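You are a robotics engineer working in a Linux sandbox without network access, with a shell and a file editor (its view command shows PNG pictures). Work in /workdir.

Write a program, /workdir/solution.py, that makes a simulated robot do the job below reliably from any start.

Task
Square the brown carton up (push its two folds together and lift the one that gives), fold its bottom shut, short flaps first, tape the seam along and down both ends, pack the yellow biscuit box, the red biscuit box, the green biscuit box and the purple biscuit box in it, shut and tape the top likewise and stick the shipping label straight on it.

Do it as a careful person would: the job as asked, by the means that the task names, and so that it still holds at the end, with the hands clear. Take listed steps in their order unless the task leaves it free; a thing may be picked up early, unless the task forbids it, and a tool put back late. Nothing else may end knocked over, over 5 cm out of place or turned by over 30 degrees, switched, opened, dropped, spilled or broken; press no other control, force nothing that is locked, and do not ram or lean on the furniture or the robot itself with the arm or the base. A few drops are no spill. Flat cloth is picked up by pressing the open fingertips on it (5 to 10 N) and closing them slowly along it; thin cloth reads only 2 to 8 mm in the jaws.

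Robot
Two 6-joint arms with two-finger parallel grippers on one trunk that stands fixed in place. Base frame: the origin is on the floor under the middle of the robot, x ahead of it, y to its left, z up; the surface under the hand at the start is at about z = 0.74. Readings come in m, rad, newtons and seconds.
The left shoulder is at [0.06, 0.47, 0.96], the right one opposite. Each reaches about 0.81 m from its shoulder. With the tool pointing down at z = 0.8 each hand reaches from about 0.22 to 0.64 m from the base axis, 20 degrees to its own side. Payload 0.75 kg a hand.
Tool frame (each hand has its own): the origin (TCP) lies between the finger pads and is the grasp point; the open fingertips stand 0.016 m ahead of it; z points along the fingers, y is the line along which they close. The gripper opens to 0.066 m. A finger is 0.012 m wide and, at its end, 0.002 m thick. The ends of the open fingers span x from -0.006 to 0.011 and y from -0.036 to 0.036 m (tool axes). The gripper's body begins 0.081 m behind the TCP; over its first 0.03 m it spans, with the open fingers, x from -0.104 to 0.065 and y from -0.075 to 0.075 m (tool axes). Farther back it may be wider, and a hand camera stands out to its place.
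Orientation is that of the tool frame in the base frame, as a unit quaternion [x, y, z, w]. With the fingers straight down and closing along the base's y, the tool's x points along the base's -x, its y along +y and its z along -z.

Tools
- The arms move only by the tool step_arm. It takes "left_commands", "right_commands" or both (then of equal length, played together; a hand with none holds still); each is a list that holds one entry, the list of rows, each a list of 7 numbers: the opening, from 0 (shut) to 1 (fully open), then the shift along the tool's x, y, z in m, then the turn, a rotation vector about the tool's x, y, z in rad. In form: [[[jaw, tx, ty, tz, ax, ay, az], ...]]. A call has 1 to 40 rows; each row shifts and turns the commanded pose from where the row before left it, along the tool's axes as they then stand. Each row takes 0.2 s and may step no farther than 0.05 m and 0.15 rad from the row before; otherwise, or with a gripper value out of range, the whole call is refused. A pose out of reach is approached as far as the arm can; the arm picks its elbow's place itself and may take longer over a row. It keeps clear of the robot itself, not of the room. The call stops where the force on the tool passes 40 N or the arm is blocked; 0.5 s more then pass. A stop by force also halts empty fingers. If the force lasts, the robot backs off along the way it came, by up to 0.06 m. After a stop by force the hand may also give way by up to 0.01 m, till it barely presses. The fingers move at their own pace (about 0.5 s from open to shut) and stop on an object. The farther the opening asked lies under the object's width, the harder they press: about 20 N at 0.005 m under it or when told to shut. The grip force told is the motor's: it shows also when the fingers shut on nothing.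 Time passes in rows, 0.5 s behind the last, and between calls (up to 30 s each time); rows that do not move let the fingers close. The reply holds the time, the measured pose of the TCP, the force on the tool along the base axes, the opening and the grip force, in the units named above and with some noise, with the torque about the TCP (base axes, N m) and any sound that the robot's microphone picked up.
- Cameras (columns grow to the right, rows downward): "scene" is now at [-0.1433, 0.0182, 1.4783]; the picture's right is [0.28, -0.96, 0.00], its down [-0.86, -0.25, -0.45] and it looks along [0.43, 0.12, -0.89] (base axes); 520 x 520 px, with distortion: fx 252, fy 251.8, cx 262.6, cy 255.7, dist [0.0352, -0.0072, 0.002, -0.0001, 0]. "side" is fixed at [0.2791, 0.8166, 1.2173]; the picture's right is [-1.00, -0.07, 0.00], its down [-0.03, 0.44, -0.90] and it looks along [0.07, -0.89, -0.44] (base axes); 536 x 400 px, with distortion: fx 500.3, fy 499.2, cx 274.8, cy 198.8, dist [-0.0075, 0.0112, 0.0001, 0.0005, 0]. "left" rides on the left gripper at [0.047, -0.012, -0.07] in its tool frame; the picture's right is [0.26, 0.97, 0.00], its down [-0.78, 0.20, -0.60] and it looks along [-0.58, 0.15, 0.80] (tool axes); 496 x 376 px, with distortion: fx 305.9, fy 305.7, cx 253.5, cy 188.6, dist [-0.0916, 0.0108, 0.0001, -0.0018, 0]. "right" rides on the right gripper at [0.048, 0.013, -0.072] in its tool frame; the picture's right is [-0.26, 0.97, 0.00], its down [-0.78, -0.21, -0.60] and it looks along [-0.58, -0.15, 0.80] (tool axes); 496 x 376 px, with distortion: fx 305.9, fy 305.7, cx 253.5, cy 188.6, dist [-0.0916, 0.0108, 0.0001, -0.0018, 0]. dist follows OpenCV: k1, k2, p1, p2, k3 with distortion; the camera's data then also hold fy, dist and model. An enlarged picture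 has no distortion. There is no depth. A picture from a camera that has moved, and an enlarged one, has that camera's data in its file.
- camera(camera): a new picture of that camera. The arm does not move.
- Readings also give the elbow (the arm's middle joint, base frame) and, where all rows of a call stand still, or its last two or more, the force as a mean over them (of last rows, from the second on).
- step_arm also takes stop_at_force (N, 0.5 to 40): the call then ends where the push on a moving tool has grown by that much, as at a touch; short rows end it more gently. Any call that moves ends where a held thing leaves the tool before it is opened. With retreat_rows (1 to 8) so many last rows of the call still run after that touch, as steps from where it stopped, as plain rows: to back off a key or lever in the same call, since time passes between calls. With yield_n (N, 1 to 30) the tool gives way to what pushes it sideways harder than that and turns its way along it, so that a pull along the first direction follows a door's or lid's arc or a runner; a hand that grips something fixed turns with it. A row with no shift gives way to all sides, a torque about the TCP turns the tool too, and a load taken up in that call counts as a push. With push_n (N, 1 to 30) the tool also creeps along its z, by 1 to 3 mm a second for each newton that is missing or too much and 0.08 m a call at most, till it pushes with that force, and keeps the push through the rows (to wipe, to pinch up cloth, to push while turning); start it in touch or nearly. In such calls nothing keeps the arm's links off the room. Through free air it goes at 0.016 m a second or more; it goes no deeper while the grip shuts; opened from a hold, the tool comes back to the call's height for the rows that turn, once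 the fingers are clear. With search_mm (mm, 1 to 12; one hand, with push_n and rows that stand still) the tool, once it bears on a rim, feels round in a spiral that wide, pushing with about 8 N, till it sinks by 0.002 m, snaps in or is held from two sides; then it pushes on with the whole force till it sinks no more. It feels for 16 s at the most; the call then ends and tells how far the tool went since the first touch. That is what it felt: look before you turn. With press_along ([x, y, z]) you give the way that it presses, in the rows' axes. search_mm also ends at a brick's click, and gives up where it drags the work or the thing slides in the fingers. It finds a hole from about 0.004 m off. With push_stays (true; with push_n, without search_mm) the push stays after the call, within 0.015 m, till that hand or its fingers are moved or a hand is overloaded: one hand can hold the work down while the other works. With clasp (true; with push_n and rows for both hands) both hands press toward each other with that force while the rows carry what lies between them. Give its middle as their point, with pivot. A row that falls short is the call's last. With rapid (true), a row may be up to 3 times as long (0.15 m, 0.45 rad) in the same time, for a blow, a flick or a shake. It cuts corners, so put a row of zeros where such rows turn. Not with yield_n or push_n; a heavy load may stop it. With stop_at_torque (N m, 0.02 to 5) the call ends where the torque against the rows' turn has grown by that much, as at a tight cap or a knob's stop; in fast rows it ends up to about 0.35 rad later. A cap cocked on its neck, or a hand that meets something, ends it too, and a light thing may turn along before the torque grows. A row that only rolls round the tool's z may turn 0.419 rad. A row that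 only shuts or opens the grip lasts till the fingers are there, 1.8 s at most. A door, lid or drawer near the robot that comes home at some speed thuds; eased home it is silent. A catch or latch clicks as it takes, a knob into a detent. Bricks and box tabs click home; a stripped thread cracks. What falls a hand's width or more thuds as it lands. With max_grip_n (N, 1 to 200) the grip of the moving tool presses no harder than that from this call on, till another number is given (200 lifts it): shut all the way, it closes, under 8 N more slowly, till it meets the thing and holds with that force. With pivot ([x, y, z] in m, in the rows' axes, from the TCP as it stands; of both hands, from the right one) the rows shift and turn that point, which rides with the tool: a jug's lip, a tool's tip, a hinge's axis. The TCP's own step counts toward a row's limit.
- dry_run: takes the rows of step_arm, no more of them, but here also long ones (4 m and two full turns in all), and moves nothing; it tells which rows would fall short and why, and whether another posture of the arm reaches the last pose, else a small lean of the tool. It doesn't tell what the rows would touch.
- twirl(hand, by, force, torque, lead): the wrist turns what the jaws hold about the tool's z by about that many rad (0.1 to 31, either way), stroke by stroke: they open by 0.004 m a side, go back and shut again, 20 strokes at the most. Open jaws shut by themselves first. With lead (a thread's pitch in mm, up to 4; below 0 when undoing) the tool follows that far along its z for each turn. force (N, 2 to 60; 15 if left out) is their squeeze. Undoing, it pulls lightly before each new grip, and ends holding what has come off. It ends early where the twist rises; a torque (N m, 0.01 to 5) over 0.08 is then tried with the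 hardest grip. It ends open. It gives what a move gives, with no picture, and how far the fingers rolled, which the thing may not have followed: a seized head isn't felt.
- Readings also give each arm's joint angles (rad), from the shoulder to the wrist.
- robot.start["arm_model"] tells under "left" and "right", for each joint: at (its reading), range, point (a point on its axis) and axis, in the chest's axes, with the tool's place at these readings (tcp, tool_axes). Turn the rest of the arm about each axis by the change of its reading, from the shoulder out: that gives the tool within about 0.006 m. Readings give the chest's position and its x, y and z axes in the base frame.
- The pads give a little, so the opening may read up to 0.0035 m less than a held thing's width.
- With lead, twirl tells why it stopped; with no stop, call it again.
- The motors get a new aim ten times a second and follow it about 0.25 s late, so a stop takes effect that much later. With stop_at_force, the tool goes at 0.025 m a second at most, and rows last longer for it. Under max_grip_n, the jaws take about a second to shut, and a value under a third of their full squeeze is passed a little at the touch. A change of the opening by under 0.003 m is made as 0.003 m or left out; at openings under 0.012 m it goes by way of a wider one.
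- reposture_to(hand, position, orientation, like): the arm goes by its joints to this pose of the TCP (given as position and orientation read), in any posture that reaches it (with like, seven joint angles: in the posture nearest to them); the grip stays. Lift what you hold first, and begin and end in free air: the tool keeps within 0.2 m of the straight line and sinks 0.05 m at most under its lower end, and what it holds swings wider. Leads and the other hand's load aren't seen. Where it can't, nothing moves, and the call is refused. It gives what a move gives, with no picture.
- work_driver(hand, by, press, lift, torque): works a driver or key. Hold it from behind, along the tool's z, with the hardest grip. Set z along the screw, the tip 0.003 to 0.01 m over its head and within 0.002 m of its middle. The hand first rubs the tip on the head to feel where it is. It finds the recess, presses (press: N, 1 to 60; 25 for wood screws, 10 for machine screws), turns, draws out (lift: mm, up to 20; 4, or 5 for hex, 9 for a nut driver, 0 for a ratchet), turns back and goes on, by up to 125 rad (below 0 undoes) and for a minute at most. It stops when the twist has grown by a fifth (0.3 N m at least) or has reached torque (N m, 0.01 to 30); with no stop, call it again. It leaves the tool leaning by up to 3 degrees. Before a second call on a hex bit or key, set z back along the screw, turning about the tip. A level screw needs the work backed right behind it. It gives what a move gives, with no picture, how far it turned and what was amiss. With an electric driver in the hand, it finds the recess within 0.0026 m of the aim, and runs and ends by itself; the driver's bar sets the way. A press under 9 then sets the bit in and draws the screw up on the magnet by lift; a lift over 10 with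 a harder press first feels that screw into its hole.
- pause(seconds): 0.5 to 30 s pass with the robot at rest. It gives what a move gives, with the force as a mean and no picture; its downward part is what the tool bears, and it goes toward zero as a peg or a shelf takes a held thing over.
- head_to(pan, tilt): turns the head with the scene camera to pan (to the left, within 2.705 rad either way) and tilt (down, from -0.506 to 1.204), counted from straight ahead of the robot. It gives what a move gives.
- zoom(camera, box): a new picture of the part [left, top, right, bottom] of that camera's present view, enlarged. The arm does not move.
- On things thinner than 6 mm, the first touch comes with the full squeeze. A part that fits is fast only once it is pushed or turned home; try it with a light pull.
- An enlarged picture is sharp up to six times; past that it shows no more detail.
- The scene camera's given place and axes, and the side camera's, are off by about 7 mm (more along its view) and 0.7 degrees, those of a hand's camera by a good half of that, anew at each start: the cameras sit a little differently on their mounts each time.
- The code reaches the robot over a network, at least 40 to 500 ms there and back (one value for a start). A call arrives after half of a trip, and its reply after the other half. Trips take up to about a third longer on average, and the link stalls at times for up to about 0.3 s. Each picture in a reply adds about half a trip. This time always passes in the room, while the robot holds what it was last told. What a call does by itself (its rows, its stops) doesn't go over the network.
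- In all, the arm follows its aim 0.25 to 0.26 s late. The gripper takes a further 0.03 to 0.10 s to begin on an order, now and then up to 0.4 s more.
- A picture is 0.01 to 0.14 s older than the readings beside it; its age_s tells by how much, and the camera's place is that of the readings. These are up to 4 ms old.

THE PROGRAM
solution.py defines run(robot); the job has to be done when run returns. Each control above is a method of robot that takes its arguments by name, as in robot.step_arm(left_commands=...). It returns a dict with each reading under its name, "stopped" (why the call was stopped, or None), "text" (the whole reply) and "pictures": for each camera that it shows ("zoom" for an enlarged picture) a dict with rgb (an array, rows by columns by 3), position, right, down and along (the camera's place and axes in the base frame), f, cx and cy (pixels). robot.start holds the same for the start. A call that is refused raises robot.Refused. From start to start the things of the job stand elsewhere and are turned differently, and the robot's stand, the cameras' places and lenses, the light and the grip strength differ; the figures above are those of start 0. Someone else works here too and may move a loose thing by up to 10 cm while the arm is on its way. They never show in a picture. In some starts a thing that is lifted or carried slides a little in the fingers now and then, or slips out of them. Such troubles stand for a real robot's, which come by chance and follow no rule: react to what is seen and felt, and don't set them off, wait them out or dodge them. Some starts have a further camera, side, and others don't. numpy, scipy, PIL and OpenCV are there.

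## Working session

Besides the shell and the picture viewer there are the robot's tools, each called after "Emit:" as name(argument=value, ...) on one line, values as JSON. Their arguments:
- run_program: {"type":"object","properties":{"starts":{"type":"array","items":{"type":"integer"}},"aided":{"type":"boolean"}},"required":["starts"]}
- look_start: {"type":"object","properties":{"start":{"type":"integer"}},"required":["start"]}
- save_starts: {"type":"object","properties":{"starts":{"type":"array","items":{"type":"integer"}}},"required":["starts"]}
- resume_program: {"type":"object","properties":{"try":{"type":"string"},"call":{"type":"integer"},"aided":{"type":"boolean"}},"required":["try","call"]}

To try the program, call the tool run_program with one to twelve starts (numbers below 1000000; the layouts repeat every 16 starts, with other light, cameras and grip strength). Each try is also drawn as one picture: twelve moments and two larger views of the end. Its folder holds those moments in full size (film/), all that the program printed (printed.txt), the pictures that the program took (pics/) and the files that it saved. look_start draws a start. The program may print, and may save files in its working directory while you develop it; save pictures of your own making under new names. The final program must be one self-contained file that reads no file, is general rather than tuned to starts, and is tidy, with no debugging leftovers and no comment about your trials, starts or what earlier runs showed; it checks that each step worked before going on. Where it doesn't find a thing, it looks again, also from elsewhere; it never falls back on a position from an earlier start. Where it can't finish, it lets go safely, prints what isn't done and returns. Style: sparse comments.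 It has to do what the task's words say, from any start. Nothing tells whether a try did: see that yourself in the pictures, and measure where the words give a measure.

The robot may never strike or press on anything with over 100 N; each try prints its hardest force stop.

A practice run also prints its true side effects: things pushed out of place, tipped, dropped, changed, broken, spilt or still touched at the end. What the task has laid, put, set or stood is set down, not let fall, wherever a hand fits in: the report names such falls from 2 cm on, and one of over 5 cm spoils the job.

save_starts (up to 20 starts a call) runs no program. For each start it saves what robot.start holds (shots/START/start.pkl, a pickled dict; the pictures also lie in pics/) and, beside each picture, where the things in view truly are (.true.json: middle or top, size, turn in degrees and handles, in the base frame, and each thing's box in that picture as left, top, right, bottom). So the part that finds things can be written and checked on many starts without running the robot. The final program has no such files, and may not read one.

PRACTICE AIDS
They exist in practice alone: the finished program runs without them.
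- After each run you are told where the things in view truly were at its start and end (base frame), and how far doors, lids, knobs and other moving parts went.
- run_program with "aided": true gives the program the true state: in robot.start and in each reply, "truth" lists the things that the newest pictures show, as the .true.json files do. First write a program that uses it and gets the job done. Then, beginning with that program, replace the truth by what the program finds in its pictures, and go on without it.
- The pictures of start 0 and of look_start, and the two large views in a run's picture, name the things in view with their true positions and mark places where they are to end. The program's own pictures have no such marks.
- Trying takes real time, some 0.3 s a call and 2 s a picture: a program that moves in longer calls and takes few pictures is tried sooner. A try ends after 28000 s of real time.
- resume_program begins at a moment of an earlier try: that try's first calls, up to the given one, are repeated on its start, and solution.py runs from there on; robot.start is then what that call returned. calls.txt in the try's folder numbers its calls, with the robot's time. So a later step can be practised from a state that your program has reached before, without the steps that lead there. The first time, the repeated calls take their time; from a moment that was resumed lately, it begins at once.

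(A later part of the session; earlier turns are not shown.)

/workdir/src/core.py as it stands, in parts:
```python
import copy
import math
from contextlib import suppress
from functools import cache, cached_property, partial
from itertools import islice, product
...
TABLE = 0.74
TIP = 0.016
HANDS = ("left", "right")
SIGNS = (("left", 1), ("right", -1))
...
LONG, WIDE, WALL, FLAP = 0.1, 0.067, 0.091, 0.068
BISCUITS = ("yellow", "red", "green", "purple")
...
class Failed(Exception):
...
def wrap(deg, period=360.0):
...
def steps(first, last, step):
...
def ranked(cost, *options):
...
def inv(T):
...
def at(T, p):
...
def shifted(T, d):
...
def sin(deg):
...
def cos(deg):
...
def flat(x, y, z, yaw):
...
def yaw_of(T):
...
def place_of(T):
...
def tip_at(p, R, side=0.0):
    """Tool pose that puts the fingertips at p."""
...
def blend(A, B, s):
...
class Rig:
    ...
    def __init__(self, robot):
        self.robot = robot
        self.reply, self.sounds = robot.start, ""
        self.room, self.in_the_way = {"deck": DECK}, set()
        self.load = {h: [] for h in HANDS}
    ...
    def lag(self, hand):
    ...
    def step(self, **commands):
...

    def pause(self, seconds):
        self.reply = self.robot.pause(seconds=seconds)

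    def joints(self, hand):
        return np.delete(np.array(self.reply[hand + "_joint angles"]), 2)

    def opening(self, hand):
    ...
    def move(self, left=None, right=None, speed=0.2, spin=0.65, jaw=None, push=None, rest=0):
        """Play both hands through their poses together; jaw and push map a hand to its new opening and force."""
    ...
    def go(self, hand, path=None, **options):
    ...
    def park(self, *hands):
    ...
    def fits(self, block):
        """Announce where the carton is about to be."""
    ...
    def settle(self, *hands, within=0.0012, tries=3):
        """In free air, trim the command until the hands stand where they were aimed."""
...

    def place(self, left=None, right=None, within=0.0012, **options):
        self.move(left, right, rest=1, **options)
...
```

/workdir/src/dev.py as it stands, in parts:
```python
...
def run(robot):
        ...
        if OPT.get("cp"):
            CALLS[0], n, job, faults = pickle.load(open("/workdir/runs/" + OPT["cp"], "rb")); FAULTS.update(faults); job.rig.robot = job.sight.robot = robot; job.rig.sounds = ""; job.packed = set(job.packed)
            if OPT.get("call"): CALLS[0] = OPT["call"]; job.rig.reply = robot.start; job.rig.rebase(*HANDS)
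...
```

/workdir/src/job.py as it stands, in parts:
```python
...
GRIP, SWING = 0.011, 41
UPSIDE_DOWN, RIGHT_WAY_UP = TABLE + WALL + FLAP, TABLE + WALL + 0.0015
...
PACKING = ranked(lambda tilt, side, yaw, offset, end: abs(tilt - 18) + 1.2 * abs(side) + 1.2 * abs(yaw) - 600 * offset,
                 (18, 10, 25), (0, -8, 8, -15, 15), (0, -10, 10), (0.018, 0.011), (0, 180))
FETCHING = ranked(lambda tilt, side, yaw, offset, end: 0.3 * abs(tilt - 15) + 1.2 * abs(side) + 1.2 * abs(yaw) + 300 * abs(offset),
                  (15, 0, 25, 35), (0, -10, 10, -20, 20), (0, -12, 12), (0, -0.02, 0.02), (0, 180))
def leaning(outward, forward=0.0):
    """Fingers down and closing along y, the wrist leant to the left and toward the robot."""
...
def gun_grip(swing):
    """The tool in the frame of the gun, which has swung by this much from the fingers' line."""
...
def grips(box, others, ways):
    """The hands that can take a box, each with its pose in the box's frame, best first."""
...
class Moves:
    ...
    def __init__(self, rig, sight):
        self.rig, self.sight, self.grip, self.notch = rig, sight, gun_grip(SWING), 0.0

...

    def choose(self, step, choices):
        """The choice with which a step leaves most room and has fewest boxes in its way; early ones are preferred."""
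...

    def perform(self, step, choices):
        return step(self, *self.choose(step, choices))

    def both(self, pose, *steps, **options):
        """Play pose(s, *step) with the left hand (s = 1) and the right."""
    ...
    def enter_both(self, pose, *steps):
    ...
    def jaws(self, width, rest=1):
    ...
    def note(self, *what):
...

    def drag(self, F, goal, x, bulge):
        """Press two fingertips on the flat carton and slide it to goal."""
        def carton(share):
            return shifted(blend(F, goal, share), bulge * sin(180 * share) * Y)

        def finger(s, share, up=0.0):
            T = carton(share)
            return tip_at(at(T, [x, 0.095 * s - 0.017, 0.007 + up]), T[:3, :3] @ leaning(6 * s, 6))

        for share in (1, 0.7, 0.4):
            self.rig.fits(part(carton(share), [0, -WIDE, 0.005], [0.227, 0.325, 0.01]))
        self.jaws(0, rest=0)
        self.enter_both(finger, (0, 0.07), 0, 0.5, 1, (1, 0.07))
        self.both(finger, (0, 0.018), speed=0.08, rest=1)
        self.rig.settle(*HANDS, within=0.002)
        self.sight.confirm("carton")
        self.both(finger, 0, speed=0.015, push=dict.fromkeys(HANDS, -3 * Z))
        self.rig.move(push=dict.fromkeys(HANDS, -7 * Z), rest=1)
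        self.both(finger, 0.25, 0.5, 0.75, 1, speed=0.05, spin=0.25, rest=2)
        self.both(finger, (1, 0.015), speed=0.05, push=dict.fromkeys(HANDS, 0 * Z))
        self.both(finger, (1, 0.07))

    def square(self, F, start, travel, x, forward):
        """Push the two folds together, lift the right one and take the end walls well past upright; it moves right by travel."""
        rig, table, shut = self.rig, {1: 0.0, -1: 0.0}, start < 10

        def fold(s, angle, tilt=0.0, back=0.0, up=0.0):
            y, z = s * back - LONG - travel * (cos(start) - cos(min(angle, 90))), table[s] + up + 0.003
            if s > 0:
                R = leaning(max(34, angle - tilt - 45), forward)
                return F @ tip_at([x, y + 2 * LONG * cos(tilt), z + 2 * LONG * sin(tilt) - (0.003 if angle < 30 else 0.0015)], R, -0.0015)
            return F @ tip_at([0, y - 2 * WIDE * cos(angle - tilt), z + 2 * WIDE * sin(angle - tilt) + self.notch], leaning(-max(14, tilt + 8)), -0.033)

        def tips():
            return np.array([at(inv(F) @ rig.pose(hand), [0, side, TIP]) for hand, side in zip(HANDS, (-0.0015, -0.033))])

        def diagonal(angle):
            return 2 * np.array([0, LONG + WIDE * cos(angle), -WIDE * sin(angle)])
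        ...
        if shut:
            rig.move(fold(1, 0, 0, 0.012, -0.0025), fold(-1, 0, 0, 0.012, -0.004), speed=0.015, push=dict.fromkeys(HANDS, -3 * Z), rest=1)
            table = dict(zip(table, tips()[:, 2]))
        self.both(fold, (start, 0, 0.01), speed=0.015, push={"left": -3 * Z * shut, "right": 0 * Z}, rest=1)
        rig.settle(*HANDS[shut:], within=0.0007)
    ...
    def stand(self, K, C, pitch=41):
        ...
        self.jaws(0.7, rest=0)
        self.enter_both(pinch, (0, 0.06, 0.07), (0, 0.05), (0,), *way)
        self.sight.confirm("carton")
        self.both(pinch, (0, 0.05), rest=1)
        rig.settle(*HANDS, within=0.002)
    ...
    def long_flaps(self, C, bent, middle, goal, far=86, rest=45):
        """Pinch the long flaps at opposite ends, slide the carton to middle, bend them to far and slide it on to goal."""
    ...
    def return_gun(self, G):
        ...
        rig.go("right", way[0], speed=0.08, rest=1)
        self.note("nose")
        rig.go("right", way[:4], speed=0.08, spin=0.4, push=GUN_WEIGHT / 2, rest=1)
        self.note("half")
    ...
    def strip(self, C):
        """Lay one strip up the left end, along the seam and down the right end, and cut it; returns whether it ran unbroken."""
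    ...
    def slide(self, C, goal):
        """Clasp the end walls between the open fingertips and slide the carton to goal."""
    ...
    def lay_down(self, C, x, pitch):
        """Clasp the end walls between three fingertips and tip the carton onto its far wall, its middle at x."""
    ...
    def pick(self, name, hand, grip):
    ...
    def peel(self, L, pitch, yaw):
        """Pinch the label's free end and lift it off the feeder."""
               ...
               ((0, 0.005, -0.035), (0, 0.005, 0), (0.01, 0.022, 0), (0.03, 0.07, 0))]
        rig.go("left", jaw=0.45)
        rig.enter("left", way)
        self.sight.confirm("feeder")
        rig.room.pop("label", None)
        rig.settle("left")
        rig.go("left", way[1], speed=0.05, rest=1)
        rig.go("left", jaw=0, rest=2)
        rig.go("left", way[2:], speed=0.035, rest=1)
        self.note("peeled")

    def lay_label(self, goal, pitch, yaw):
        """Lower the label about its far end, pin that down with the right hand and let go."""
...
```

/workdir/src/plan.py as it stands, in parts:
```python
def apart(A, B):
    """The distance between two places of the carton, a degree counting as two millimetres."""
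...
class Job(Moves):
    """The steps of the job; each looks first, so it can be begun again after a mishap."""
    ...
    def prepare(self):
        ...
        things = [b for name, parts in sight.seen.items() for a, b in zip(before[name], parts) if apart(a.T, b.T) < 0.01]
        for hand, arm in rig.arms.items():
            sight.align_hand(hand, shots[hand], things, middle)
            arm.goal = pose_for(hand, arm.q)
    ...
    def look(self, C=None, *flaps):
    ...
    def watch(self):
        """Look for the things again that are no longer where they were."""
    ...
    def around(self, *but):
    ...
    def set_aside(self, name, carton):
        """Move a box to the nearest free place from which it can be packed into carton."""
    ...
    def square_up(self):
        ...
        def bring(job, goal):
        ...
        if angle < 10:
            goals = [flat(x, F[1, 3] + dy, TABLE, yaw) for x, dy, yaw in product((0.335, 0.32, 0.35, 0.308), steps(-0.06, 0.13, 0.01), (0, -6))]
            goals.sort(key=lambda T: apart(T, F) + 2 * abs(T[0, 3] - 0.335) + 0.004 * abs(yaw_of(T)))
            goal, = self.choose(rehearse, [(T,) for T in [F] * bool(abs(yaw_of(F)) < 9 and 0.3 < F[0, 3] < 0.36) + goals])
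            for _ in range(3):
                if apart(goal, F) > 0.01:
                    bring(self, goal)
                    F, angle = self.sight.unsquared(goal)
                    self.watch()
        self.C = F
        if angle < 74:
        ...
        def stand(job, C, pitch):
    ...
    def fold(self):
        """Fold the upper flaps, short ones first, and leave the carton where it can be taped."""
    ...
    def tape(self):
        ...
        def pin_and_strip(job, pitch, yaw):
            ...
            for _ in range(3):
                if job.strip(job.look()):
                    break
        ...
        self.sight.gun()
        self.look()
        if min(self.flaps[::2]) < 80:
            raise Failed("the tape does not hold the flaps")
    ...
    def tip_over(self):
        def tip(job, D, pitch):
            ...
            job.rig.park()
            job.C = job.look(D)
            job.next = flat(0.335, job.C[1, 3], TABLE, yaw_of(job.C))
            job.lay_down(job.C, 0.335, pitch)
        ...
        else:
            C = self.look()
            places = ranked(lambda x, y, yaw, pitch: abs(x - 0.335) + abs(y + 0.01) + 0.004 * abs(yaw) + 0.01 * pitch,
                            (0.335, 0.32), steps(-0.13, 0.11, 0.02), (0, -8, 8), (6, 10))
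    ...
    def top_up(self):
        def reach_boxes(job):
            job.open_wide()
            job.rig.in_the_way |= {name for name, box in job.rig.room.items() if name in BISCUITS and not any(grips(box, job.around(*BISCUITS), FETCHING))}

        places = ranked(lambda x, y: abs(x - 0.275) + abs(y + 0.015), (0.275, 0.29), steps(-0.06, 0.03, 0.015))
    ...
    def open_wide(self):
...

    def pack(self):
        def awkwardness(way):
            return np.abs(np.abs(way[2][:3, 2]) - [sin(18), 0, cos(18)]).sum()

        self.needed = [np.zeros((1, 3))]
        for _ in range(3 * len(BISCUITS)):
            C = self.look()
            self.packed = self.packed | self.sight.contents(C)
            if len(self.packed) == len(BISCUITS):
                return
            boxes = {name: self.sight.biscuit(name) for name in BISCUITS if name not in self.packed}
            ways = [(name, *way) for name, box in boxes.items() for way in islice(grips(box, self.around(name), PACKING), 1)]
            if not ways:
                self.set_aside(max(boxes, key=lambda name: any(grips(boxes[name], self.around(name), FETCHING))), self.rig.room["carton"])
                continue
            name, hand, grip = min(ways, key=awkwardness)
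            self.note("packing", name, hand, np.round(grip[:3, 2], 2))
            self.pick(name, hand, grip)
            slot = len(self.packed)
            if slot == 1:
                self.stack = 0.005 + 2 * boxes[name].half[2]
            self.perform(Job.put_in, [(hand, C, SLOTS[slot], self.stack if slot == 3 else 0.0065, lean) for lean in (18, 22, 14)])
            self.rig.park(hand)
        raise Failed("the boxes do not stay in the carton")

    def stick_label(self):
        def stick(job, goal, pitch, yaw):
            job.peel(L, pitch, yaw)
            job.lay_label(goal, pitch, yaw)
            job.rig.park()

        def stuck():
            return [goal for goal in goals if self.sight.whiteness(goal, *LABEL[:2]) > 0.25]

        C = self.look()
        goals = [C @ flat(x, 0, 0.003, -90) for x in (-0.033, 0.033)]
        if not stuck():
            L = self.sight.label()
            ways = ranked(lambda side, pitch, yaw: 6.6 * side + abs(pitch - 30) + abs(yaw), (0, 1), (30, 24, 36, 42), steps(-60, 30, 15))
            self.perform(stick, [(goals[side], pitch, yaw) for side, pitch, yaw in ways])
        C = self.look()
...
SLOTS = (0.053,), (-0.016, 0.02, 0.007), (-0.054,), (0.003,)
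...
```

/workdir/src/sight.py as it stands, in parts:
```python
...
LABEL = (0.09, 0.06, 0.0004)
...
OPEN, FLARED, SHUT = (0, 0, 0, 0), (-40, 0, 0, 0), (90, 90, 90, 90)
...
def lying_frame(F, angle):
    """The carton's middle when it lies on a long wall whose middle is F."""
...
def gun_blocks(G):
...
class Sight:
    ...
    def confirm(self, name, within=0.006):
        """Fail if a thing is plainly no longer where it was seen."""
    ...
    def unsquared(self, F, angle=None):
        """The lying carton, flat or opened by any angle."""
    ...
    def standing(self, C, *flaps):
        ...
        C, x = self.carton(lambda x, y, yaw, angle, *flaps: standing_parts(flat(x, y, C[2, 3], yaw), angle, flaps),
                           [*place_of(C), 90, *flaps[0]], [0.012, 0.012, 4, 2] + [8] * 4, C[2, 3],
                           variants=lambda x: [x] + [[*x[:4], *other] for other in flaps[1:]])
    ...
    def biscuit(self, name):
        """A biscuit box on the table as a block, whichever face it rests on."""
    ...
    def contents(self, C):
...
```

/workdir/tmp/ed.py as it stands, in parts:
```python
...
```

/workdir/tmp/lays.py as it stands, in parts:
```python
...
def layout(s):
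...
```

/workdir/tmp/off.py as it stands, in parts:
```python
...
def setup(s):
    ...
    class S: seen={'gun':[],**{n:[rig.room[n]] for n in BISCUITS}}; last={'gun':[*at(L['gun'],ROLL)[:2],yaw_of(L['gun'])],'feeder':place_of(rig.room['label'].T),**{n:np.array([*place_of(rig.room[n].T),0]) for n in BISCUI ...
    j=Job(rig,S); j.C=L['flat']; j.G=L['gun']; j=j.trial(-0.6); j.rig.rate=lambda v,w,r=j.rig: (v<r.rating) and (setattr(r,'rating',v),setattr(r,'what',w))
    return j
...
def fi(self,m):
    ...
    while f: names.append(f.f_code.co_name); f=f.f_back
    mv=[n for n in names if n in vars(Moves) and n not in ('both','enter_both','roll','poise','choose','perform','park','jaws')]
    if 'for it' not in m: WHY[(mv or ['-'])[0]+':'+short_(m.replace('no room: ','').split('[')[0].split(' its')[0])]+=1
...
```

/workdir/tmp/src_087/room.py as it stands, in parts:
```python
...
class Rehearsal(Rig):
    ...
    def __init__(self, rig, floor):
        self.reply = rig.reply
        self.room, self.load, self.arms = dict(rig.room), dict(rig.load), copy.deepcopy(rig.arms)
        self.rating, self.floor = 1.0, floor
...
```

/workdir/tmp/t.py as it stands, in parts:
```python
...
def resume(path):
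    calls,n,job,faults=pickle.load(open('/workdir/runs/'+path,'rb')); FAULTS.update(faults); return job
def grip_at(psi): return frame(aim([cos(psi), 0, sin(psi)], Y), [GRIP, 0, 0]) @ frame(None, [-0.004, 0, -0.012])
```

View /workdir/tmp/m.png

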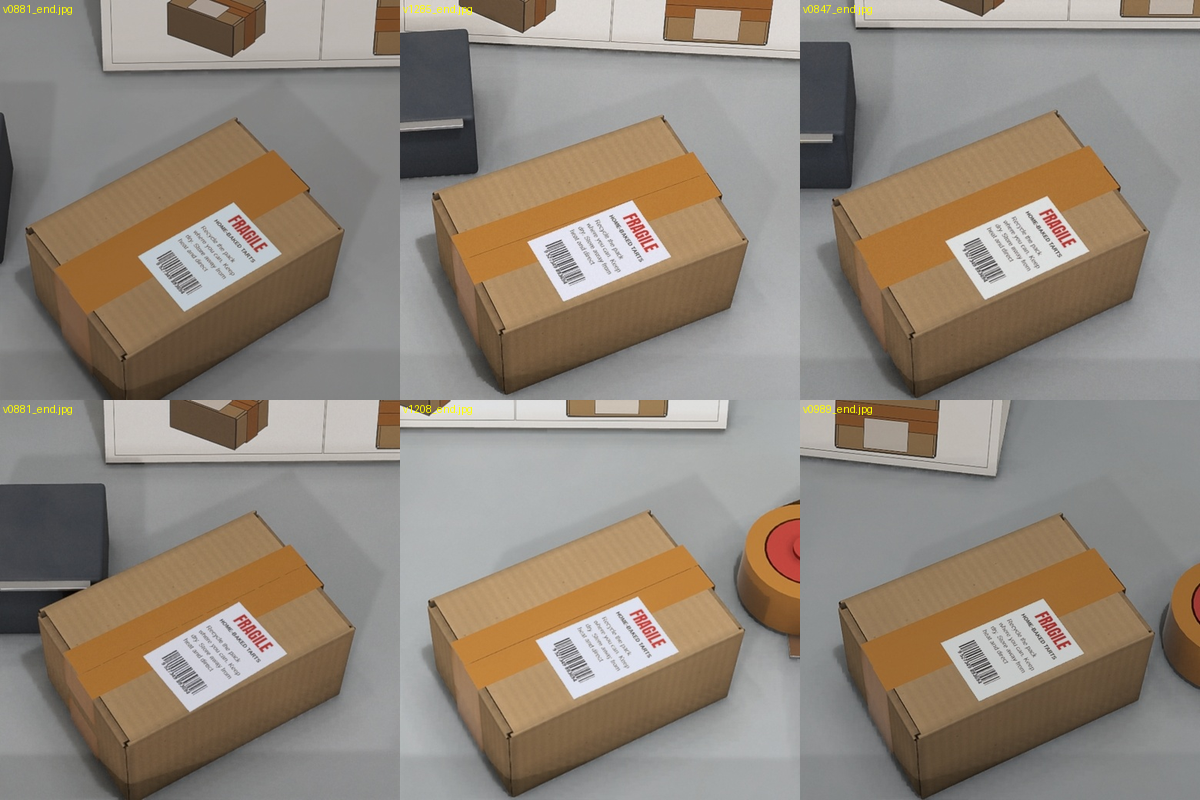

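```bash
cd /workdir && grep "see carton" runs/089_start5/log.txt | tail -7 | cut -c1-150; for s in 1 2 4 12 15; do grep "see carton" runs/089_start$s/log.txt | tail -2 | head -1| cut -c1-150; done; cat src/eye.py | sed -n '60,162p'
```

```text
  698 see carton [0.358 -0.0331 34 90.6 38.6 82.8 38.2 86.3] 0.79 ?
  699 see carton [0.359 -0.033 34 90.6 38.7 82.2 38.7 87.5] 0.80 ?
  712 see carton [0.359 -0.0311 34 88.7 89.9 91.1 86.7 90] 0.78 0.359 -0.033 34 th91 bt90 ft90 lt90 rt90
  756 see carton [0.36 -0.0318 33.6 91.1 91.4 91.1 83.7 90] 0.84 0.359 -0.033 34 th91 bt90 ft90 lt90 rt90
  826 see carton [0.36 -0.0319 34.1 90.5 86.3 91.1 86 90] 0.72 ?
  838 see carton [0.36 -0.032 34.1 90.4 83.7 91.1 87.6 90] 0.72 ?
  877 see carton [0.366 -0.0339 30.2 90.3 80.1 91.1 86.8 90] 0.70 ?
  835 see carton [0.355 -0.027 34.1 90.5 83.9 91 85.5 90] 0.74 ?
  1242 see carton [0.367 -0.0256 25.2 89.9 80.6 90 82.3 90] 0.72 ?
  798 see carton [0.371 -0.0306 27.5 90.4 62.6 91.4 83.5 90] 0.69 ?
  1158 see carton [0.37 -0.0278 28.8 90 82.1 90 83 90] 0.73 ?
  939 see carton [0.37 -0.0329 27.3 90.2 81.7 90 82.6 90] 0.71 ?

    def outline(self, parts, screens):
        """The visible edge points of a model: whose they are, where, their normals and the colours beside them."""
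        def depth(P):
            return at(inv(self.T), P)[..., 2]

        step = 7 * max(0.05, np.median([depth(b.T[:3, 3]) for b in parts])) / self.K[0, 0]
        found = [(n, *b.edges(self.eye, step)) for n, b in enumerate(parts) if b.colour]
        owner, place = np.concatenate([np.full(len(p), n) for n, p, _ in found]), np.vstack([p for _, p, _ in found])
        P = edge_points(parts, owner, place)
        uv = self.project(P)
        along = self.project(P + 1e-4 * np.vstack([d @ parts[n].T[:3, :3].T for n, _, d in found])) - uv
        normal = along[:, ::-1] * [1, -1] / (np.linalg.norm(along, axis=1, keepdims=True) + 1e-12)
        blocks = parts + list(screens)
        (a, da, na), (b, db, nb) = (self.cast(blocks, uv + s * normal) for s in (-0.3, 0.3))
        colours = np.array([b.colour or "hidden" for b in parts] + ["hidden"] * len(screens) + [""])[np.column_stack([a, b])]
        behind = np.column_stack([da, db]) > depth(P)[:, None] + 0.01
        colours[behind & (colours == "hidden")] = ""
        shown = (np.minimum(da, db) > depth(P) - 0.004) & ((a == owner) | (b == owner)) & (colours != "hidden").all(1)
        shown &= (colours[:, 0] != colours[:, 1]) | (np.abs((na * nb).sum(1)) < 0.9) | behind.any(1)
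        shown &= ((uv > 4) & (uv < np.array(self.rgb.shape[1::-1]) - 5)).all(1)
        return owner[shown], place[shown], uv[shown], normal[shown], colours[shown]

    def steps(self, uv, normal, colours, reach):
        """Along each normal, the four likeliest steps between the colours: their offsets and strengths."""
        t = np.arange(-reach - 4, reach + 5)
        line = uv[:, None] + t[:, None] * normal[:, None]
        rgb = np.mean([self.sample(line + s * normal[:, None, ::-1] * [1, -1]) for s in (-2, -1, 0, 1, 2)], 0)
        rise = np.linalg.norm(rgb[:, 2:] - rgb[:, :-2], axis=2)
        before, here, after = rise[:, 2:-4], rise[:, 3:-3], rise[:, 4:-2]
        gate = np.zeros_like(here)
        for colour in set(colours.ravel()) - {""}:
            like = likeness(rgb, colour)
            a, b = like[:, 1:-7], like[:, 7:-1]
            first, second = (colours == colour).T[..., None]
            gate = np.maximum(gate, np.where(first & second, 0.6 * np.minimum(a, b), (first * 1.0 - second) * (a - b)))
        strength = gate * here ** 2 / (here ** 2 + 0.06 ** 2) * ((here >= before) & (here > after))
        offset = t[4:-4] + np.clip(0.5 * (before - after) / (before + after - 2 * here - 1e-9), -0.5, 0.5)
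        best = np.argsort(-strength, axis=1)[:, :4]
        return np.take_along_axis(offset, best, 1), np.take_along_axis(strength, best, 1)


def edge_points(parts, owner, place):
    T, half = np.array([b.T for b in parts])[owner], np.array([b.half for b in parts])[owner]
    return np.einsum("nij,nj->ni", T[:, :3, :3], place * half) + T[:, :3, 3]


def fit(views, model, guess, doubt, screens=()):
    """The parameters that lay model(*parameters) on the pictures, and the share of its outline that was found."""
    guess, doubt = np.array(guess, float), np.array(doubt, float)
    x, rng = np.zeros(len(guess)), np.random.default_rng(0)
    for spread, starts in ((1.0, 120), (0.35, 30), (0.1, 1), (0.05, 1)):
        parts, *nudged = [model(*(guess + doubt * (x + d))) for d in np.vstack([0 * x, 0.01 * np.eye(len(x))])]
        rows = []
        for view in views:
            owner, place, uv, normal, colours = view.outline(parts, screens)
            if len(uv):
                J = np.column_stack([((view.project(edge_points(p, owner, place)) - uv) * normal).sum(1) / 0.01 for p in nudged])
                reach = int(np.clip(2.5 * spread * np.linalg.norm(J, axis=1).max(), 6, 90))
                rows.append((J, *view.steps(uv, normal, colours, reach), colours[:, 0] != colours[:, 1]))
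        if sum(len(r[0]) for r in rows) < 8:
            return guess, 0.0
        J, offset, strength, outer = map(np.concatenate, zip(*rows))
        D = spread * rng.normal(size=(starts, len(x))) * (np.arange(starts) > 0)[:, None]
        for width in np.geomspace(max(2.0, 0.3 * spread * np.median(np.linalg.norm(J, axis=1))), 1.2, 7):
            miss = offset - (D @ J.T)[..., None]
            near = strength * np.exp(-0.5 * (miss / width) ** 2)
            share = near / (near.sum(2, keepdims=True) + 0.3) / (2 * width) ** 2
            A = (J.T * share.sum(2)[:, None]) @ J + np.eye(len(x))
            D += np.linalg.solve(A, ((share * miss).sum(2) @ J - D - x)[..., None])[..., 0]
        found = (strength * np.exp(-0.5 * ((offset - (D @ J.T)[..., None]) / 1.8) ** 2)).max(2)
        best = np.argmax(found.sum(1) - 0.5 * ((D + x) ** 2).sum(1))
        x += D[best]
    return guess + doubt * x, float(found[best][outer].sum() / max(outer.sum(), 30))


def part(T, middle, size, colour=None, drum=False):
    return Block(T @ frame(None, middle), size, colour, drum)


def motion(pivot, *step):
    """A shift, and a turn about pivot by a rotation vector in degrees."""
    R = rotation(np.radians(step[3:]))
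    return frame(R, pivot - R @ pivot + step[:3])


def carried(T, parts):
    return [Block(T @ b.T, 2 * b.half, b.colour, b.drum) for b in parts]


def carton_parts(K, angle, bottom, top):
    """The carton about its middle K (x to the left wall, y to the back one, z to the top); flaps go front, right, back, left."""
    across = WIDE * np.array([-cos(angle), sin(angle), 0])
    corners = [LONG * X - across, -LONG * X - across, -LONG * X + across, LONG * X + across]
    parts = []
    for n, (a, b) in enumerate(zip(corners, corners[1:] + corners[:1])):
        along, length, hinge = unit(b - a), np.linalg.norm(b - a), WALL / 2 - 0.0035 * (n % 2)
        W = K @ frame(np.column_stack([along, np.cross(Z, along), Z]), (a + b) / 2)
        parts.append(part(W, [0, 0.0015, 0], [length, 0.003, WALL], "card"))
        for s, folds in ((-1, bottom), (1, top)):
            H = W @ frame(turn(X, s * folds[n]), [0, 0, s * hinge])
            parts.append(part(H, [0, 0.0015, s * FLAP / 2], [length - 0.004, 0.003, FLAP], "card"))
    return parts
```

```bash
cd /workdir && cp -r src tmp/src_089 && python3 - <<'E'
import sys; sys.path.insert(0,'tmp')
from ed import *
# feel, keep-alive
sub('core','import math\n','import math\nimport time\n')
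sub('core','''        self.reply, self.sounds = robot.start, ""
''','''        self.reply, self.sounds, self.awake = robot.start, "", time.monotonic()
''')
sub('core','''    def joints(self, hand):''','''    def keep_awake(self):
        """Keeps the link to the robot in use during long thought."""
        if time.monotonic() - self.awake > 60:
            self.pause(0.5)
            self.awake = time.monotonic()

    def joints(self, hand):''')
sub('core','''    def place(self, left=None''','''    def feel(self, *hands):
        """Lower the hands in small steps until each bears on something."""
        free = {h: self.lag(h)[2] for h in hands}
        for _ in range(12):
            going = [h for h in hands if free[h] - self.lag(h)[2] < 0.002]
            if not going:
                return
            self.move(**{h: shifted(self.goal(h), -0.0015 * Z) for h in going}, rest=1)
        raise Failed("the fingers met nothing")

    def place(self, left=None''')
sub('room','''        self.reply = rig.reply
''','''        self.reply, self.keep_awake = rig.reply, rig.keep_awake
        self.keep_awake()
''')
sub('room','''    def pause(self, seconds):
        pass
''','''    def pause(self, seconds):
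        pass

    def feel(self, *hands):
        self.move(**{h: shifted(self.goal(h), -0.006 * Z) for h in hands})
''')
between('job','    def choose(self, step, choices):','    def perform(self','''    def rating(self, step, choice, floor=0.0):
        """How much room a step leaves, less something for each box in its way; no lower than floor."""
        trial = self.trial(floor)
        try:
            step(trial, *choice)
        except Failed:
            return floor
        return trial.rig.rating - 0.1 * len(trial.rig.in_the_way)

    def choose(self, step, choices):
        """The choice with the best rating; early ones are preferred, and most of all the one that did well last time."""
        def is_new(choice):
            return not all(np.allclose(a, b) for a, b in zip(choice, favourite))

        favourite, promise = self.favourites.get(step.__qualname__, ((), 1))
        best, merit, handicap = None, self.rig.floor, 0.0
        for choice in sorted(choices, key=is_new):
            handicap += 0.006 * (merit > 0.2)
            if merit + handicap >= 0.9:
                break
            value = self.rating(step, choice, merit + handicap) - handicap
            if value > merit + 1e-6:
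                best, merit = choice, value
                if merit > max(0.45, promise - 0.05) and not is_new(choice):
                    break
        self.note(f"rated {step.__name__} {merit:.2f}", best)
        if best is None:
            raise Failed("the hands have no room for it")
        self.favourites[step.__qualname__] = best, merit
        return best

''')
sub('job','''self.rig, self.sight, self.grip, self.notch = rig, sight, gun_grip(SWING), 0.0''','''self.rig, self.sight, self.grip, self.notch, self.favourites = rig, sight, gun_grip(SWING), 0.0005, {}''')
between('job','    def drag(self, F, goal, x, bulge):','    def square(self','''    def drag(self, F, goal, x, bulge):
        """Press two fingertips on the flat carton and slide it to goal."""
        rig, offset = self.rig, {1: 0 * Z, -1: 0 * Z}

        def carton(share):
            return shifted(blend(F, goal, share), bulge * sin(180 * share) * Y)

        def finger(s, share, up=0.0):
            T = carton(share)
            return tip_at(at(T, [x, 0.095 * s - 0.017, 0.007 + up]) + offset[s], T[:3, :3] @ leaning(6 * s, 6))

        for share in (1, 0.7, 0.4):
            rig.fits(part(carton(share), [0, -WIDE, 0.005], [0.227, 0.325, 0.01]))
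        self.jaws(0, rest=0)
        self.enter_both(finger, (0, 0.07), 0, 0.5, 1, (1, 0.07))
        self.both(finger, (0, 0.018), speed=0.08, rest=1)
        rig.settle(*HANDS, within=0.002)
        self.sight.confirm("carton")
        self.both(finger, (0, 0.006), speed=0.03, rest=1)
        rig.feel(*HANDS)
        offset = {s: (rig.tip(hand)[2] - TABLE - 0.007) * Z for hand, s in SIGNS}
        self.both(finger, 0, speed=0.015, push=dict.fromkeys(HANDS, -7 * Z), rest=1)
        trail = {hand: offset[s] - rig.lag(hand) for hand, s in SIGNS}
        wanted = {s: at(finger(s, 1), TIP * Z) - rig.lag(hand) for hand, s in SIGNS}
        self.both(finger, 0.25, 0.5, 0.75, 1, speed=0.05, spin=0.25, rest=1)
        for _ in range(3):
            short = {s: (wanted[s] - rig.tip(hand)) * [1, 1, 0] for hand, s in SIGNS}
            self.note("short", 1000 * short[1][:2], 1000 * short[-1][:2], 1000 * offset[1][2], 1000 * offset[-1][2])
            if max(map(np.linalg.norm, short.values())) < 0.0015:
                break
            offset = {s: offset[s] + np.clip(short[s], -0.008, 0.008) for s in short}
            self.both(finger, 1, speed=0.03, rest=1)
        offset = {s: offset[s] * Z for s in offset}
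        self.both(finger, (1, 0.015), speed=0.05, push=dict.fromkeys(HANDS, 0 * Z))
        self.both(finger, (1, 0.07))

''')
sub('job','''        trail = {hand: offset[s] - rig.lag(hand) for hand, s in SIGNS}
''','')
sub('job','''            rig.move(fold(1, 0, 0, 0.012, -0.0025), fold(-1, 0, 0, 0.012, -0.004), speed=0.015, push=dict.fromkeys(HANDS, -3 * Z), rest=1)
            table = dict(zip(table, tips()[:, 2]))
''','''            rig.move(fold(1, 0, 0, 0.012, 0.008), fold(-1, 0, 0, 0.012, 0.003), speed=0.03, rest=1)
            rig.feel(*HANDS)
            table = dict(zip(table, tips()[:, 2]))
            self.note("felt", 1000 * tips()[:, 2])
''')
sub('job','''        self.enter_both(pinch, (0, 0.06, 0.07), (0, 0.05), (0,), *way)
        self.sight.confirm("carton")
        self.both(pinch, (0, 0.05), rest=1)''','''        self.enter_both(pinch, (0, 0.06, 0.07), (0, 0.042), (0,), *way)
        self.sight.confirm("carton")
        self.both(pinch, (0, 0.042), rest=1)''')
sub('job','''        self.note("nose")
''','''        rig.load["right"] = gun_blocks(inv(way[-1]) @ G)[:1]
        self.note("nose")
''')
sub('job','''        rig.go("left", jaw=0.45)
        rig.enter("left", way)
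        self.sight.confirm("feeder")
        rig.room.pop("label", None)
''','''        rig.go("left", jaw=0.45)
        rig.room["shut carton"] = rig.room["carton"]
        rig.enter("left", way)
        self.sight.confirm("feeder")
        rig.room.pop("label", None)
''')
sub('job','''        self.note("peeled")
''','''        del rig.room["shut carton"]
        self.note("peeled")
''')
sub('sight','''[0.012, 0.012, 4, 2] + [8] * 4, C[2, 3],''','''[0.012, 0.012, 4, 2] + [1 if flaps[-1] is SHUT else 8] * 4, C[2, 3],''')
sub('plan','''            for _ in range(3):
                if apart(goal, F) > 0.01:
                    bring(self, goal)
                    F, angle = self.sight.unsquared(goal)
                    self.watch()
''','''            for _ in range(3):
                if apart(goal, F) > 0.012 or apart(goal, F) > 0.003 and self.rating(rehearse, (F,)) < 0.35:
                    bring(self, goal)
                    F, angle = self.sight.unsquared(goal)
                    self.watch()
''')
sub('plan','''goals = [flat(x, F[1, 3] + dy, TABLE, yaw)''','''goals = [flat(x, round(F[1, 3], 2) + dy, TABLE, yaw)''')
sub('plan','''                if job.strip(job.look()):''','''                if job.strip(job.look(None, SHUT)):''')
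sub('plan','''        self.look()
        if min(self.flaps[::2]) < 80:''','''        self.look(None, SHUT, (45, 85, 45, 85))
        if min(self.flaps[::2]) < 55:''')
sub('plan','''            job.C = job.look(D)
''','''            job.C = job.look(D, SHUT)
''')
sub('plan','''            C = self.look()
            places = ranked(lambda x, y, yaw, pitch''','''            C = self.look(None, SHUT)
            places = ranked(lambda x, y, yaw, pitch''')
sub('plan','''            job.open_wide()
''','''            job.open_wide()
            job.rig.fits(Block(job.rig.room["carton"].T, 2 * job.rig.room["carton"].half + 0.025))
''')
between('plan','    def pack(self):','SLOTS =','''    def pack(self):
        def awkwardness(way):
            return np.abs(np.abs(way[2][:3, 2]) - [sin(18), 0, cos(18)]).sum()

        def fetch(job):
            """Pack the box that is easiest to take, else move one to where it can be packed from."""
            ways = [(name, *way) for name, box in boxes.items() for way in islice(grips(box, job.around(name), PACKING), 1)]
            if not ways:
                return job.set_aside(max(boxes, key=partial(within_reach, job)), job.rig.room["carton"])
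            name, hand, grip = min(ways, key=awkwardness)
            job.note("packing", name, hand, np.round(grip[:3, 2], 2))
            job.pick(name, hand, grip)
            slot = len(job.packed)
            if slot == 1:
                job.stack = 0.005 + 2 * boxes[name].half[2]
            job.perform(Job.put_in, [(hand, job.C, SLOTS[slot], job.stack if slot == 3 else 0.0065, lean) for lean in (18, 22, 14)])
            job.rig.park(hand)

        def within_reach(job, name):
            return any(grips(boxes[name], job.around(name), FETCHING))

        def uncover(job, D):
            job.slide(C, D)
            job.rig.park()
            job.look(D)

        def rehearse(job, D):
            uncover(job, D)
            job.rig.fits(Block(job.rig.room["carton"].T, 2 * job.rig.room["carton"].half + 0.012))
            fetch(job)

        self.needed = [np.zeros((1, 3))]
        for _ in range(3 * len(BISCUITS)):
            C = self.look()
            self.packed = self.packed | self.sight.contents(C)
            if len(self.packed) == len(BISCUITS):
                return
            boxes = {name: self.sight.biscuit(name) for name in BISCUITS if name not in self.packed}
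            if any(within_reach(self, name) for name in boxes):
                fetch(self)
            else:
                places = ranked(lambda x, y: abs(x - 0.28) + abs(y - C[1, 3]), (0.28, 0.3), steps(-0.1, 0.08, 0.02))
                uncover(self, *self.choose(rehearse, [(flat(x, y, C[2, 3], 0),) for x, y in places]))
        raise Failed("the boxes do not stay in the carton")

    def stick_label(self):
        def stick(job, side, pitch, yaw):
            job.peel(L, pitch, yaw)
            job.lay_label(place(job.look(None, SHUT), side), pitch, yaw)
            job.rig.park()

        def place(C, side):
            return C @ flat(0.033 * side, 0, 0.003, -90)

        def stuck():
            C = self.look(None, SHUT)
            return [place(C, side) for side in (-1, 1) if self.sight.whiteness(place(C, side), *LABEL[:2]) > 0.25]

        if not stuck():
            L = self.sight.label()
            self.perform(stick, ranked(lambda side, pitch, yaw: 3.3 * side + abs(pitch - 30) + abs(yaw), (-1, 1), (30, 24, 36, 42), steps(-60, 30, 15)))
        for goal in stuck()[:1]:
            del self.sight.seen["carton"]
            if abs(wrap(yaw_of(self.sight.loose_label(goal, (0.008, 0.008, 8))) - yaw_of(goal))) > 8:
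                print("Not done: the label is stuck on crookedly.")
            return
        raise Failed("the label is not on the carton")


''')
sub('plan','''        for hand, arm in rig.arms.items():
            if rig.opening(hand) < 0.012''','''        rig.room.pop("shut carton", None)
        for hand, arm in rig.arms.items():
            if rig.opening(hand) < 0.012''')
sub('dev','''job.rig.sounds = ""; job.packed = set(job.packed)''','''job.rig.sounds = ""; job.packed = set(job.packed); job.favourites = {}; job.rig.awake = time.monotonic()''')
E
grep -n "def fake" -A14 tmp/ld.py; sed -i 's/FAULTS.update(faults); return job/FAULTS.update(faults); job.favourites={}; job.rig.awake=1e99; return job/' tmp/t.py
```

```text
22:def fake(start=3):
23-    r=Fake(pickle.load(open(f'/workdir/shots/{start}/start.pkl','rb'))); rig=Rig(r); r.rig=rig
24-    j=Moves(rig,None)
25-    return j,rig
26-def explain(hand,path):
27-    for q in postures(hand,path[0]):
28-        out=[]
29-        for A,B in zip(path[:1]+path,path):
30-            m,q2=margin(hand,[A,B],q); out.append(f"{m:.2f}"); q=q2
31-            if m<0: out.append(str(q.round(2))+str(B[:3,3].round(3))); 
32-            if m<=-1: break
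33-        print(hand,*out)
34-_enter=Rig.enter
35-def enter(self,hand,path,**k):
36-    try: return _enter(self,hand,path,**k)
```

```bash
cd /workdir && python3 - <<'E'
import sys; sys.path.insert(0,'tmp')
from ed import *
between('job','    def choose(self, step, choices):','    def perform(self','''    def choose(self, step, choices):
        """The choice with the best rating, and that rating; early ones are preferred."""
        best, merit, handicap = None, self.rig.floor, 0.0
        for choice in choices:
            handicap += 0.006 * (merit > 0.2)
            if merit + handicap >= 0.9:
                break
            value = self.rating(step, choice, merit + handicap) - handicap
            if value > merit + 1e-6:
                best, merit = choice, value
        self.note(f"rated {step.__name__} {merit:.2f}", best)
        if best is None:
            raise Failed("the hands have no room for it")
        return best, merit

    def plan(self, step, choices):
        """Choose, but keep to an earlier plan as long as it holds."""
        key = step.__qualname__, len(choices)
        choice, promise = self.plans.get(key, (None, 0))
        least = max(0.4, promise - 0.15, self.rig.floor)
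        if not (choice and any(all(map(np.allclose, choice, c)) for c in choices) and self.rating(step, choice, least) > least):
            self.plans[key] = self.choose(step, choices)
        return self.plans[key][0]

''')
sub('job','return step(self, *self.choose(step, choices))','return step(self, *self.choose(step, choices)[0])')
sub('job','self.notch, self.favourites =','self.notch, self.plans =')
import re
s=open('src/plan.py').read(); print(s.count('self.choose(rehearse')); open('src/plan.py','w').write(s.replace('self.choose(rehearse','self.plan(rehearse'))
sub('dev','job.favourites = {}','job.plans = getattr(job, "plans", {})')
E
sed -i 's/job.favourites={}/job.plans={}/' tmp/t.py; sed -i "s/j=Job(rig,S); /rig.awake=1e99; j=Job(rig,S); /; s/'choose','perform'/'choose','perform','plan','rating'/" tmp/off.py; time ./O 3 11 0 13
```

```text
5
== 3 square_up 1 37s | bottom_up 0.64 L/deck 0s | fold 1 1s | tape 1 1s | tip_over 1 0s | top_up 0.64 L/deck 0s | open_wide 1 0s | pack 1 red 0s | fold 0.82 L/label 39s | tape 1 1s | stick_label 1 0s | 
== 11 aside purple aside yellow square_up 0.61 R/roll 136s | bottom_up 0.64 L/deck 0s | fold 1 1s | tape 0.77 R/deck 0s | tip_over 1 0s | top_up 0.64 L/deck 0s | open_wide 1 0s | pack 0.55 R/feeder 0s | fold 1 9s | tape 0.77 R/deck 0s | stick_label 0.93 L/feeder 0s | 
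== 0 aside purple aside red square_up 0.68 L/feeder 180s | bottom_up 0.64 L/deck 0s | fold 1 1s | tape 1 0s | tip_over 0.06 L/label 15s | top_up 0.46 L/deck 0s | open_wide 1 0s | pack 0.97 Lload/feeder green 0s | fold -0.05 L/feeder 57s | tape 1 0s | stick_label 0.93 L/feeder 0s | 
== 13 aside yellow square_up 1 57s | bottom_up 0.64 L/deck 0s | fold 1 1s | tape 1 0s | tip_over 1 0s | top_up 0.64 L/deck 0s | open_wide 1 0s | pack 1 yellow red 0s | fold 1 1s | tape 1 0s | stick_label 1 0s | 
real	5m35.689s
user	8m35.281s
sys	0m0.563s
```

```bash
cd /workdir && cat > tmp/p1.py <<'E'
exec(open('tmp/t.py').read())
j=setup(3)
_r=Rehearsal.rate; LOW=[]
def rate(s,v,w):
    if v<0.95 and 'deck' in w:
        h=w.split()[0]; P=hand_points(s.goal(h),s.arms[h].jaw); g=[DECK.gap(p[None]) for p in P]; k=np.argmin(g)
        LOW.append((round(v,2),h[0],at(s.goal(h),TIP*Z).round(3),at(inv(s.goal(h)),P[k]).round(3),P[k].round(3)))
    _r(s,v,w)
Rehearsal.rate=rate
for x,pitch in ((0.305,41),(0.305,35),(0.275,41)):
    LOW.clear(); t=j.trial(-0.6); t.stand(lying_frame(flat(0.335,-0.03,TABLE,0),85),flat(x,-0.025,UPSIDE_DOWN if x>0.3 else RIGHT_WAY_UP,0),pitch)
    print(x,pitch); [print(' ',*l) for l in LOW if l[1]=='l']
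L=layout(0); print({k:np.round(place_of(v),3) for k,v in L.items() if isinstance(v,np.ndarray) and v.shape==(4,4)})
print({k:np.round(b.T[:3,3],3) for k,b in setup(0).rig.room.items()})
E
OMP_NUM_THREADS=1 timeout 570 python3 tmp/p1.py 2>&1 | cut -c1-630 | head -45
```

```text
0.305 41
  0.64 l [0.241 0.066 0.821] [ 0.063 -0.027 -0.072] [0.136 0.039 0.846]
0.305 35
  0.52 l [0.241 0.066 0.808] [ 0.063 -0.027 -0.072] [0.139 0.039 0.843]
0.275 41
  0.64 l [0.241 0.066 0.821] [ 0.063 -0.027 -0.072] [0.136 0.039 0.846]
{'feeder': array([ 0.4  ,  0.312, -1.   ]), 'gun': array([ 0.276, -0.249,  6.5  ]), 'flat': array([  0.251,   0.016, -12.   ])}
{'deck': array([-0.13 ,  0.   ,  0.787]), 'board': array([0.653, 0.092, 0.884]), 'label': array([0.362, 0.313, 0.815]), 'feeder': array([0.4  , 0.312, 0.777]), 'gun handle': array([ 0.286, -0.248,  0.769]), 'gun roll': array([ 0.402, -0.207,  0.769]), 'gun nose': array([ 0.467, -0.242,  0.769]), 'low things': array([0.38 , 0.706, 0.755]), 'tall things': array([0.5  , 0.906, 0.81 ]), 'yellow': array([0.527, 0.162, 0.756]), 'red': array([0.4  , 0.151, 0.756]), 'green': array([0.523, 0.033, 0.756]), 'purple': array([ 0.419, -0.078,  0.756])}
```

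```bash
cd /workdir && cat > tmp/p1.py <<'E'
exec(open('tmp/t.py').read())
j=setup(3)
tab(j,lambda t,x,p:t.stand(lying_frame(flat(0.335,-0.03,TABLE,0),85),flat(x,-0.025,UPSIDE_DOWN if x>0.28 else RIGHT_WAY_UP,0),p),(0.305,0.29,0.275),(41,42,43,44))
j=setup(0)
for n in BISCUITS: j.rig.room.pop(n)
def tip(t,y,c):
    C=flat(0.32,-0.03,UPSIDE_DOWN,30); D=flat(c[0],y,UPSIDE_DOWN,c[1]); t.slide(C,D)
def lay(t,y,c):
    D=flat(c[0],y,UPSIDE_DOWN,c[1]); t.lay_down(D,0.335,c[2])
def st(t,y,c):
    t.stand(lying_frame(flat(0.335,y,TABLE,c[1]),90),flat(0.275,c[0],RIGHT_WAY_UP,0),41)
ys=(-0.07,-0.03,0.01,0.05,0.09)
print('slide'); tab(j,tip,ys,((0.335,0),(0.335,8),(0.335,-8),(0.32,0)))
print('lay'); tab(j,lay,ys,((0.335,0,6),(0.335,8,6),(0.335,-8,6),(0.335,0,10),(0.335,0,14)))
print('stand'); tab(j,st,ys,((-0.06,0),(-0.015,0),(0.03,0)))
print('long')
def lf(t,y,c):
    t.long_flaps(flat(0.285,y,RIGHT_WAY_UP,0),{1:0,-1:0},flat(c[0],c[1],RIGHT_WAY_UP,c[2]),flat(0.37,-0.03,RIGHT_WAY_UP,30))
tab(j,lf,(-0.06,-0.015,0.03),((0.37,-0.03,30),(0.37,-0.06,30),(0.35,-0.05,20),(0.35,-0.1,20),(0.35,-0.05,5),(0.35,-0.1,5),(0.31,-0.05,20)))
E
OMP_NUM_THREADS=1 timeout 570 python3 tmp/p1.py 2>&1 | cut -c1-230 | head -45
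```

```text
             41               42               43               44              
0.305         0.58 Ljoints     0.65 Ljoints     0.68 L/deck      0.69 L/deck    
0.29          0.64 L/deck      0.66 L/deck      0.68 L/deck      0.69 L/deck    
0.275         0.64 L/deck      0.66 L/deck      0.68 L/deck      0.69 L/deck    
slide
             [0.335 0]        [0.335 8]        [0.335 -8]       [0.32 0]        
-0.07        -2.48 carton/rol -1.46 carton/rol -2.48 carton/rol -2.24 carton/rol
-0.03         1.00             1.00             1.00             1.00           
0.01          1.00             1.00             1.00             1.00           
0.05          1.00             1.00             1.00             1.00           
0.09          1.00             1.00             1.00             1.00           
lay
             [0.335 0 6]      [0.335 8 6]      [0.335 -8 6]     [0.335 0 10]     [0.335 0 14]    
-0.07        -1.72 carton/rol -1.50 carton/rol -0.97 carton/rol -1.72 carton/rol -1.72 carton/rol
-0.03        -0.87 R/roll     -0.87 R/roll     -0.44 R/roll     -0.48 R/roll     -0.10 R/roll    
0.01         -0.87 R/roll     -0.87 R/roll     -0.81 R/roll     -0.48 R/roll     -0.10 R/roll    
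0.05         -0.91 L/feeder   -0.76 R/roll     -0.91 L/feeder   -0.48 R/roll     -0.10 R/roll    
0.09         -0.91 L/feeder   -0.01 L/label    -0.91 L/feeder   -0.36 L/feeder    0.12 L/label   
stand
             [-0.06 0]        [-0.015 0]       [0.03 0]        
-0.07        -1.82 carton/rol -1.82 carton/rol -1.82 carton/rol
-0.03         0.65 R/deck      0.65 R/deck      0.65 R/deck    
0.01          0.65 R/deck      0.65 R/deck      0.65 R/deck    
0.05          0.65 L/deck      0.65 L/deck      0.65 L/deck    
0.09          0.65 L/deck      0.65 L/deck      0.65 L/deck    
long
             [0.37 -0.03 30]  [0.37 -0.06 30]  [0.35 -0.05 20]  [0.35 -0.1 20]   [0.35 -0.05 5]   [0.35 -0.1 5]    [0.31 -0.05 20] 
-0.06        -2.30 R/roll     -2.28 R/roll     -2.13 R/roll     -2.80 carton/rol -0.93 R/gunle    -2.80 carton/rol -0.66 R/gunle   
-0.015       -2.30 R/roll     -2.28 R/roll     -2.13 R/roll     -2.80 carton/rol -0.93 R/gunle    -2.80 carton/rol -0.66 R/gunle   
0.03         -2.30 R/roll     -2.28 R/roll     -2.13 R/roll     -2.80 carton/rol -0.93 R/gunle    -2.80 carton/rol -0.66 R/gunle   
```

```bash
cd /workdir && cat > tmp/p1.py <<'E'
exec(open('tmp/t.py').read())
j=setup(0)
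for n in BISCUITS: j.rig.room.pop(n)
if sys.argv[1]=='a':
    def lay(t,x,y,yaw,pitch,x2):
        C=flat(0.32,-0.03,UPSIDE_DOWN,30); D=flat(x,y,UPSIDE_DOWN,yaw)
        t.lay_down(D,x2,pitch); t.rig.park()
        t.stand(lying_frame(flat(x2,y,TABLE,yaw),90),flat(0.275,0,RIGHT_WAY_UP,0),41);t.rig.park(); t.slide(C,D)
    top(j,lay,list(product((0.335,),(-0.03,-0.01,0.01,0.03,0.05,0.07,0.09,0.11),(-24,-16,-8,0,8,16),(6,10),(0.305,0.32,0.335))),14)
else:
    def lf(t,x,y,yaw):
        t.long_flaps(flat(0.285,0,RIGHT_WAY_UP,0),{1:0,-1:0},flat(x,y,RIGHT_WAY_UP,yaw),flat(0.37,-0.015,RIGHT_WAY_UP,30))
    top(j,lf,list(product((0.29,0.31,0.33,0.35,0.38,0.41),(-0.025,0,0.025,0.05,0.075,0.1),(-20,-8,5,20,30))),14)
E
export OMP_NUM_THREADS=1; (timeout 570 python3 tmp/p1.py a > tmp/a.txt 2>&1 & timeout 570 python3 tmp/p1.py b > tmp/b.txt 2>&1; wait); cat tmp/a.txt; echo; cat tmp/b.txt
```

```text
  0.09 L/deck [0.335 0.09 16 6 0.335]
  0.09 L/deck [0.335 0.09 16 10 0.335]
  0.09 L/deck [0.335 0.11 16 6 0.335]
  0.09 L/deck [0.335 0.11 16 10 0.335]
  0.06 L/label [0.335 0.09 8 10 0.335]
  0.06 L/label [0.335 0.11 8 10 0.335]
  0.03 carton/deck [0.335 -0.03 -8 6 0.32]
  0.03 carton/deck [0.335 -0.03 -8 10 0.32]
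  0.03 carton/deck [0.335 0.09 8 10 0.32]
  0.03 carton/deck [0.335 0.11 8 10 0.32]
  -0.01 L/label [0.335 0.09 8 6 0.32]
  -0.01 L/label [0.335 0.11 8 6 0.32]
  -0.01 L/label [0.335 0.11 8 6 0.335]
  -0.01 L/label [0.335 0.09 8 6 0.335]

  0.95 R/roll [0.41 0.025 -8]
  0.74 L/feeder [0.31 0.05 30]
  0.60 R/roll [0.38 -0.025 -8]
  0.54 L/label [0.31 0.075 30]
  0.51 L/feeder [0.38 0 -8]
  0.46 L/label [0.31 0.1 30]
  0.42 L/label [0.33 0.075 30]
  0.39 L/label [0.29 -0.025 20]
  0.38 L/label [0.33 0.05 30]
  0.35 L/label [0.33 0.1 30]
  0.31 R/roll [0.31 0.025 30]
  0.25 L/label [0.29 0.1 20]
  0.22 L/label [0.29 0 20]
  0.15 L/label [0.29 0.025 20]
```

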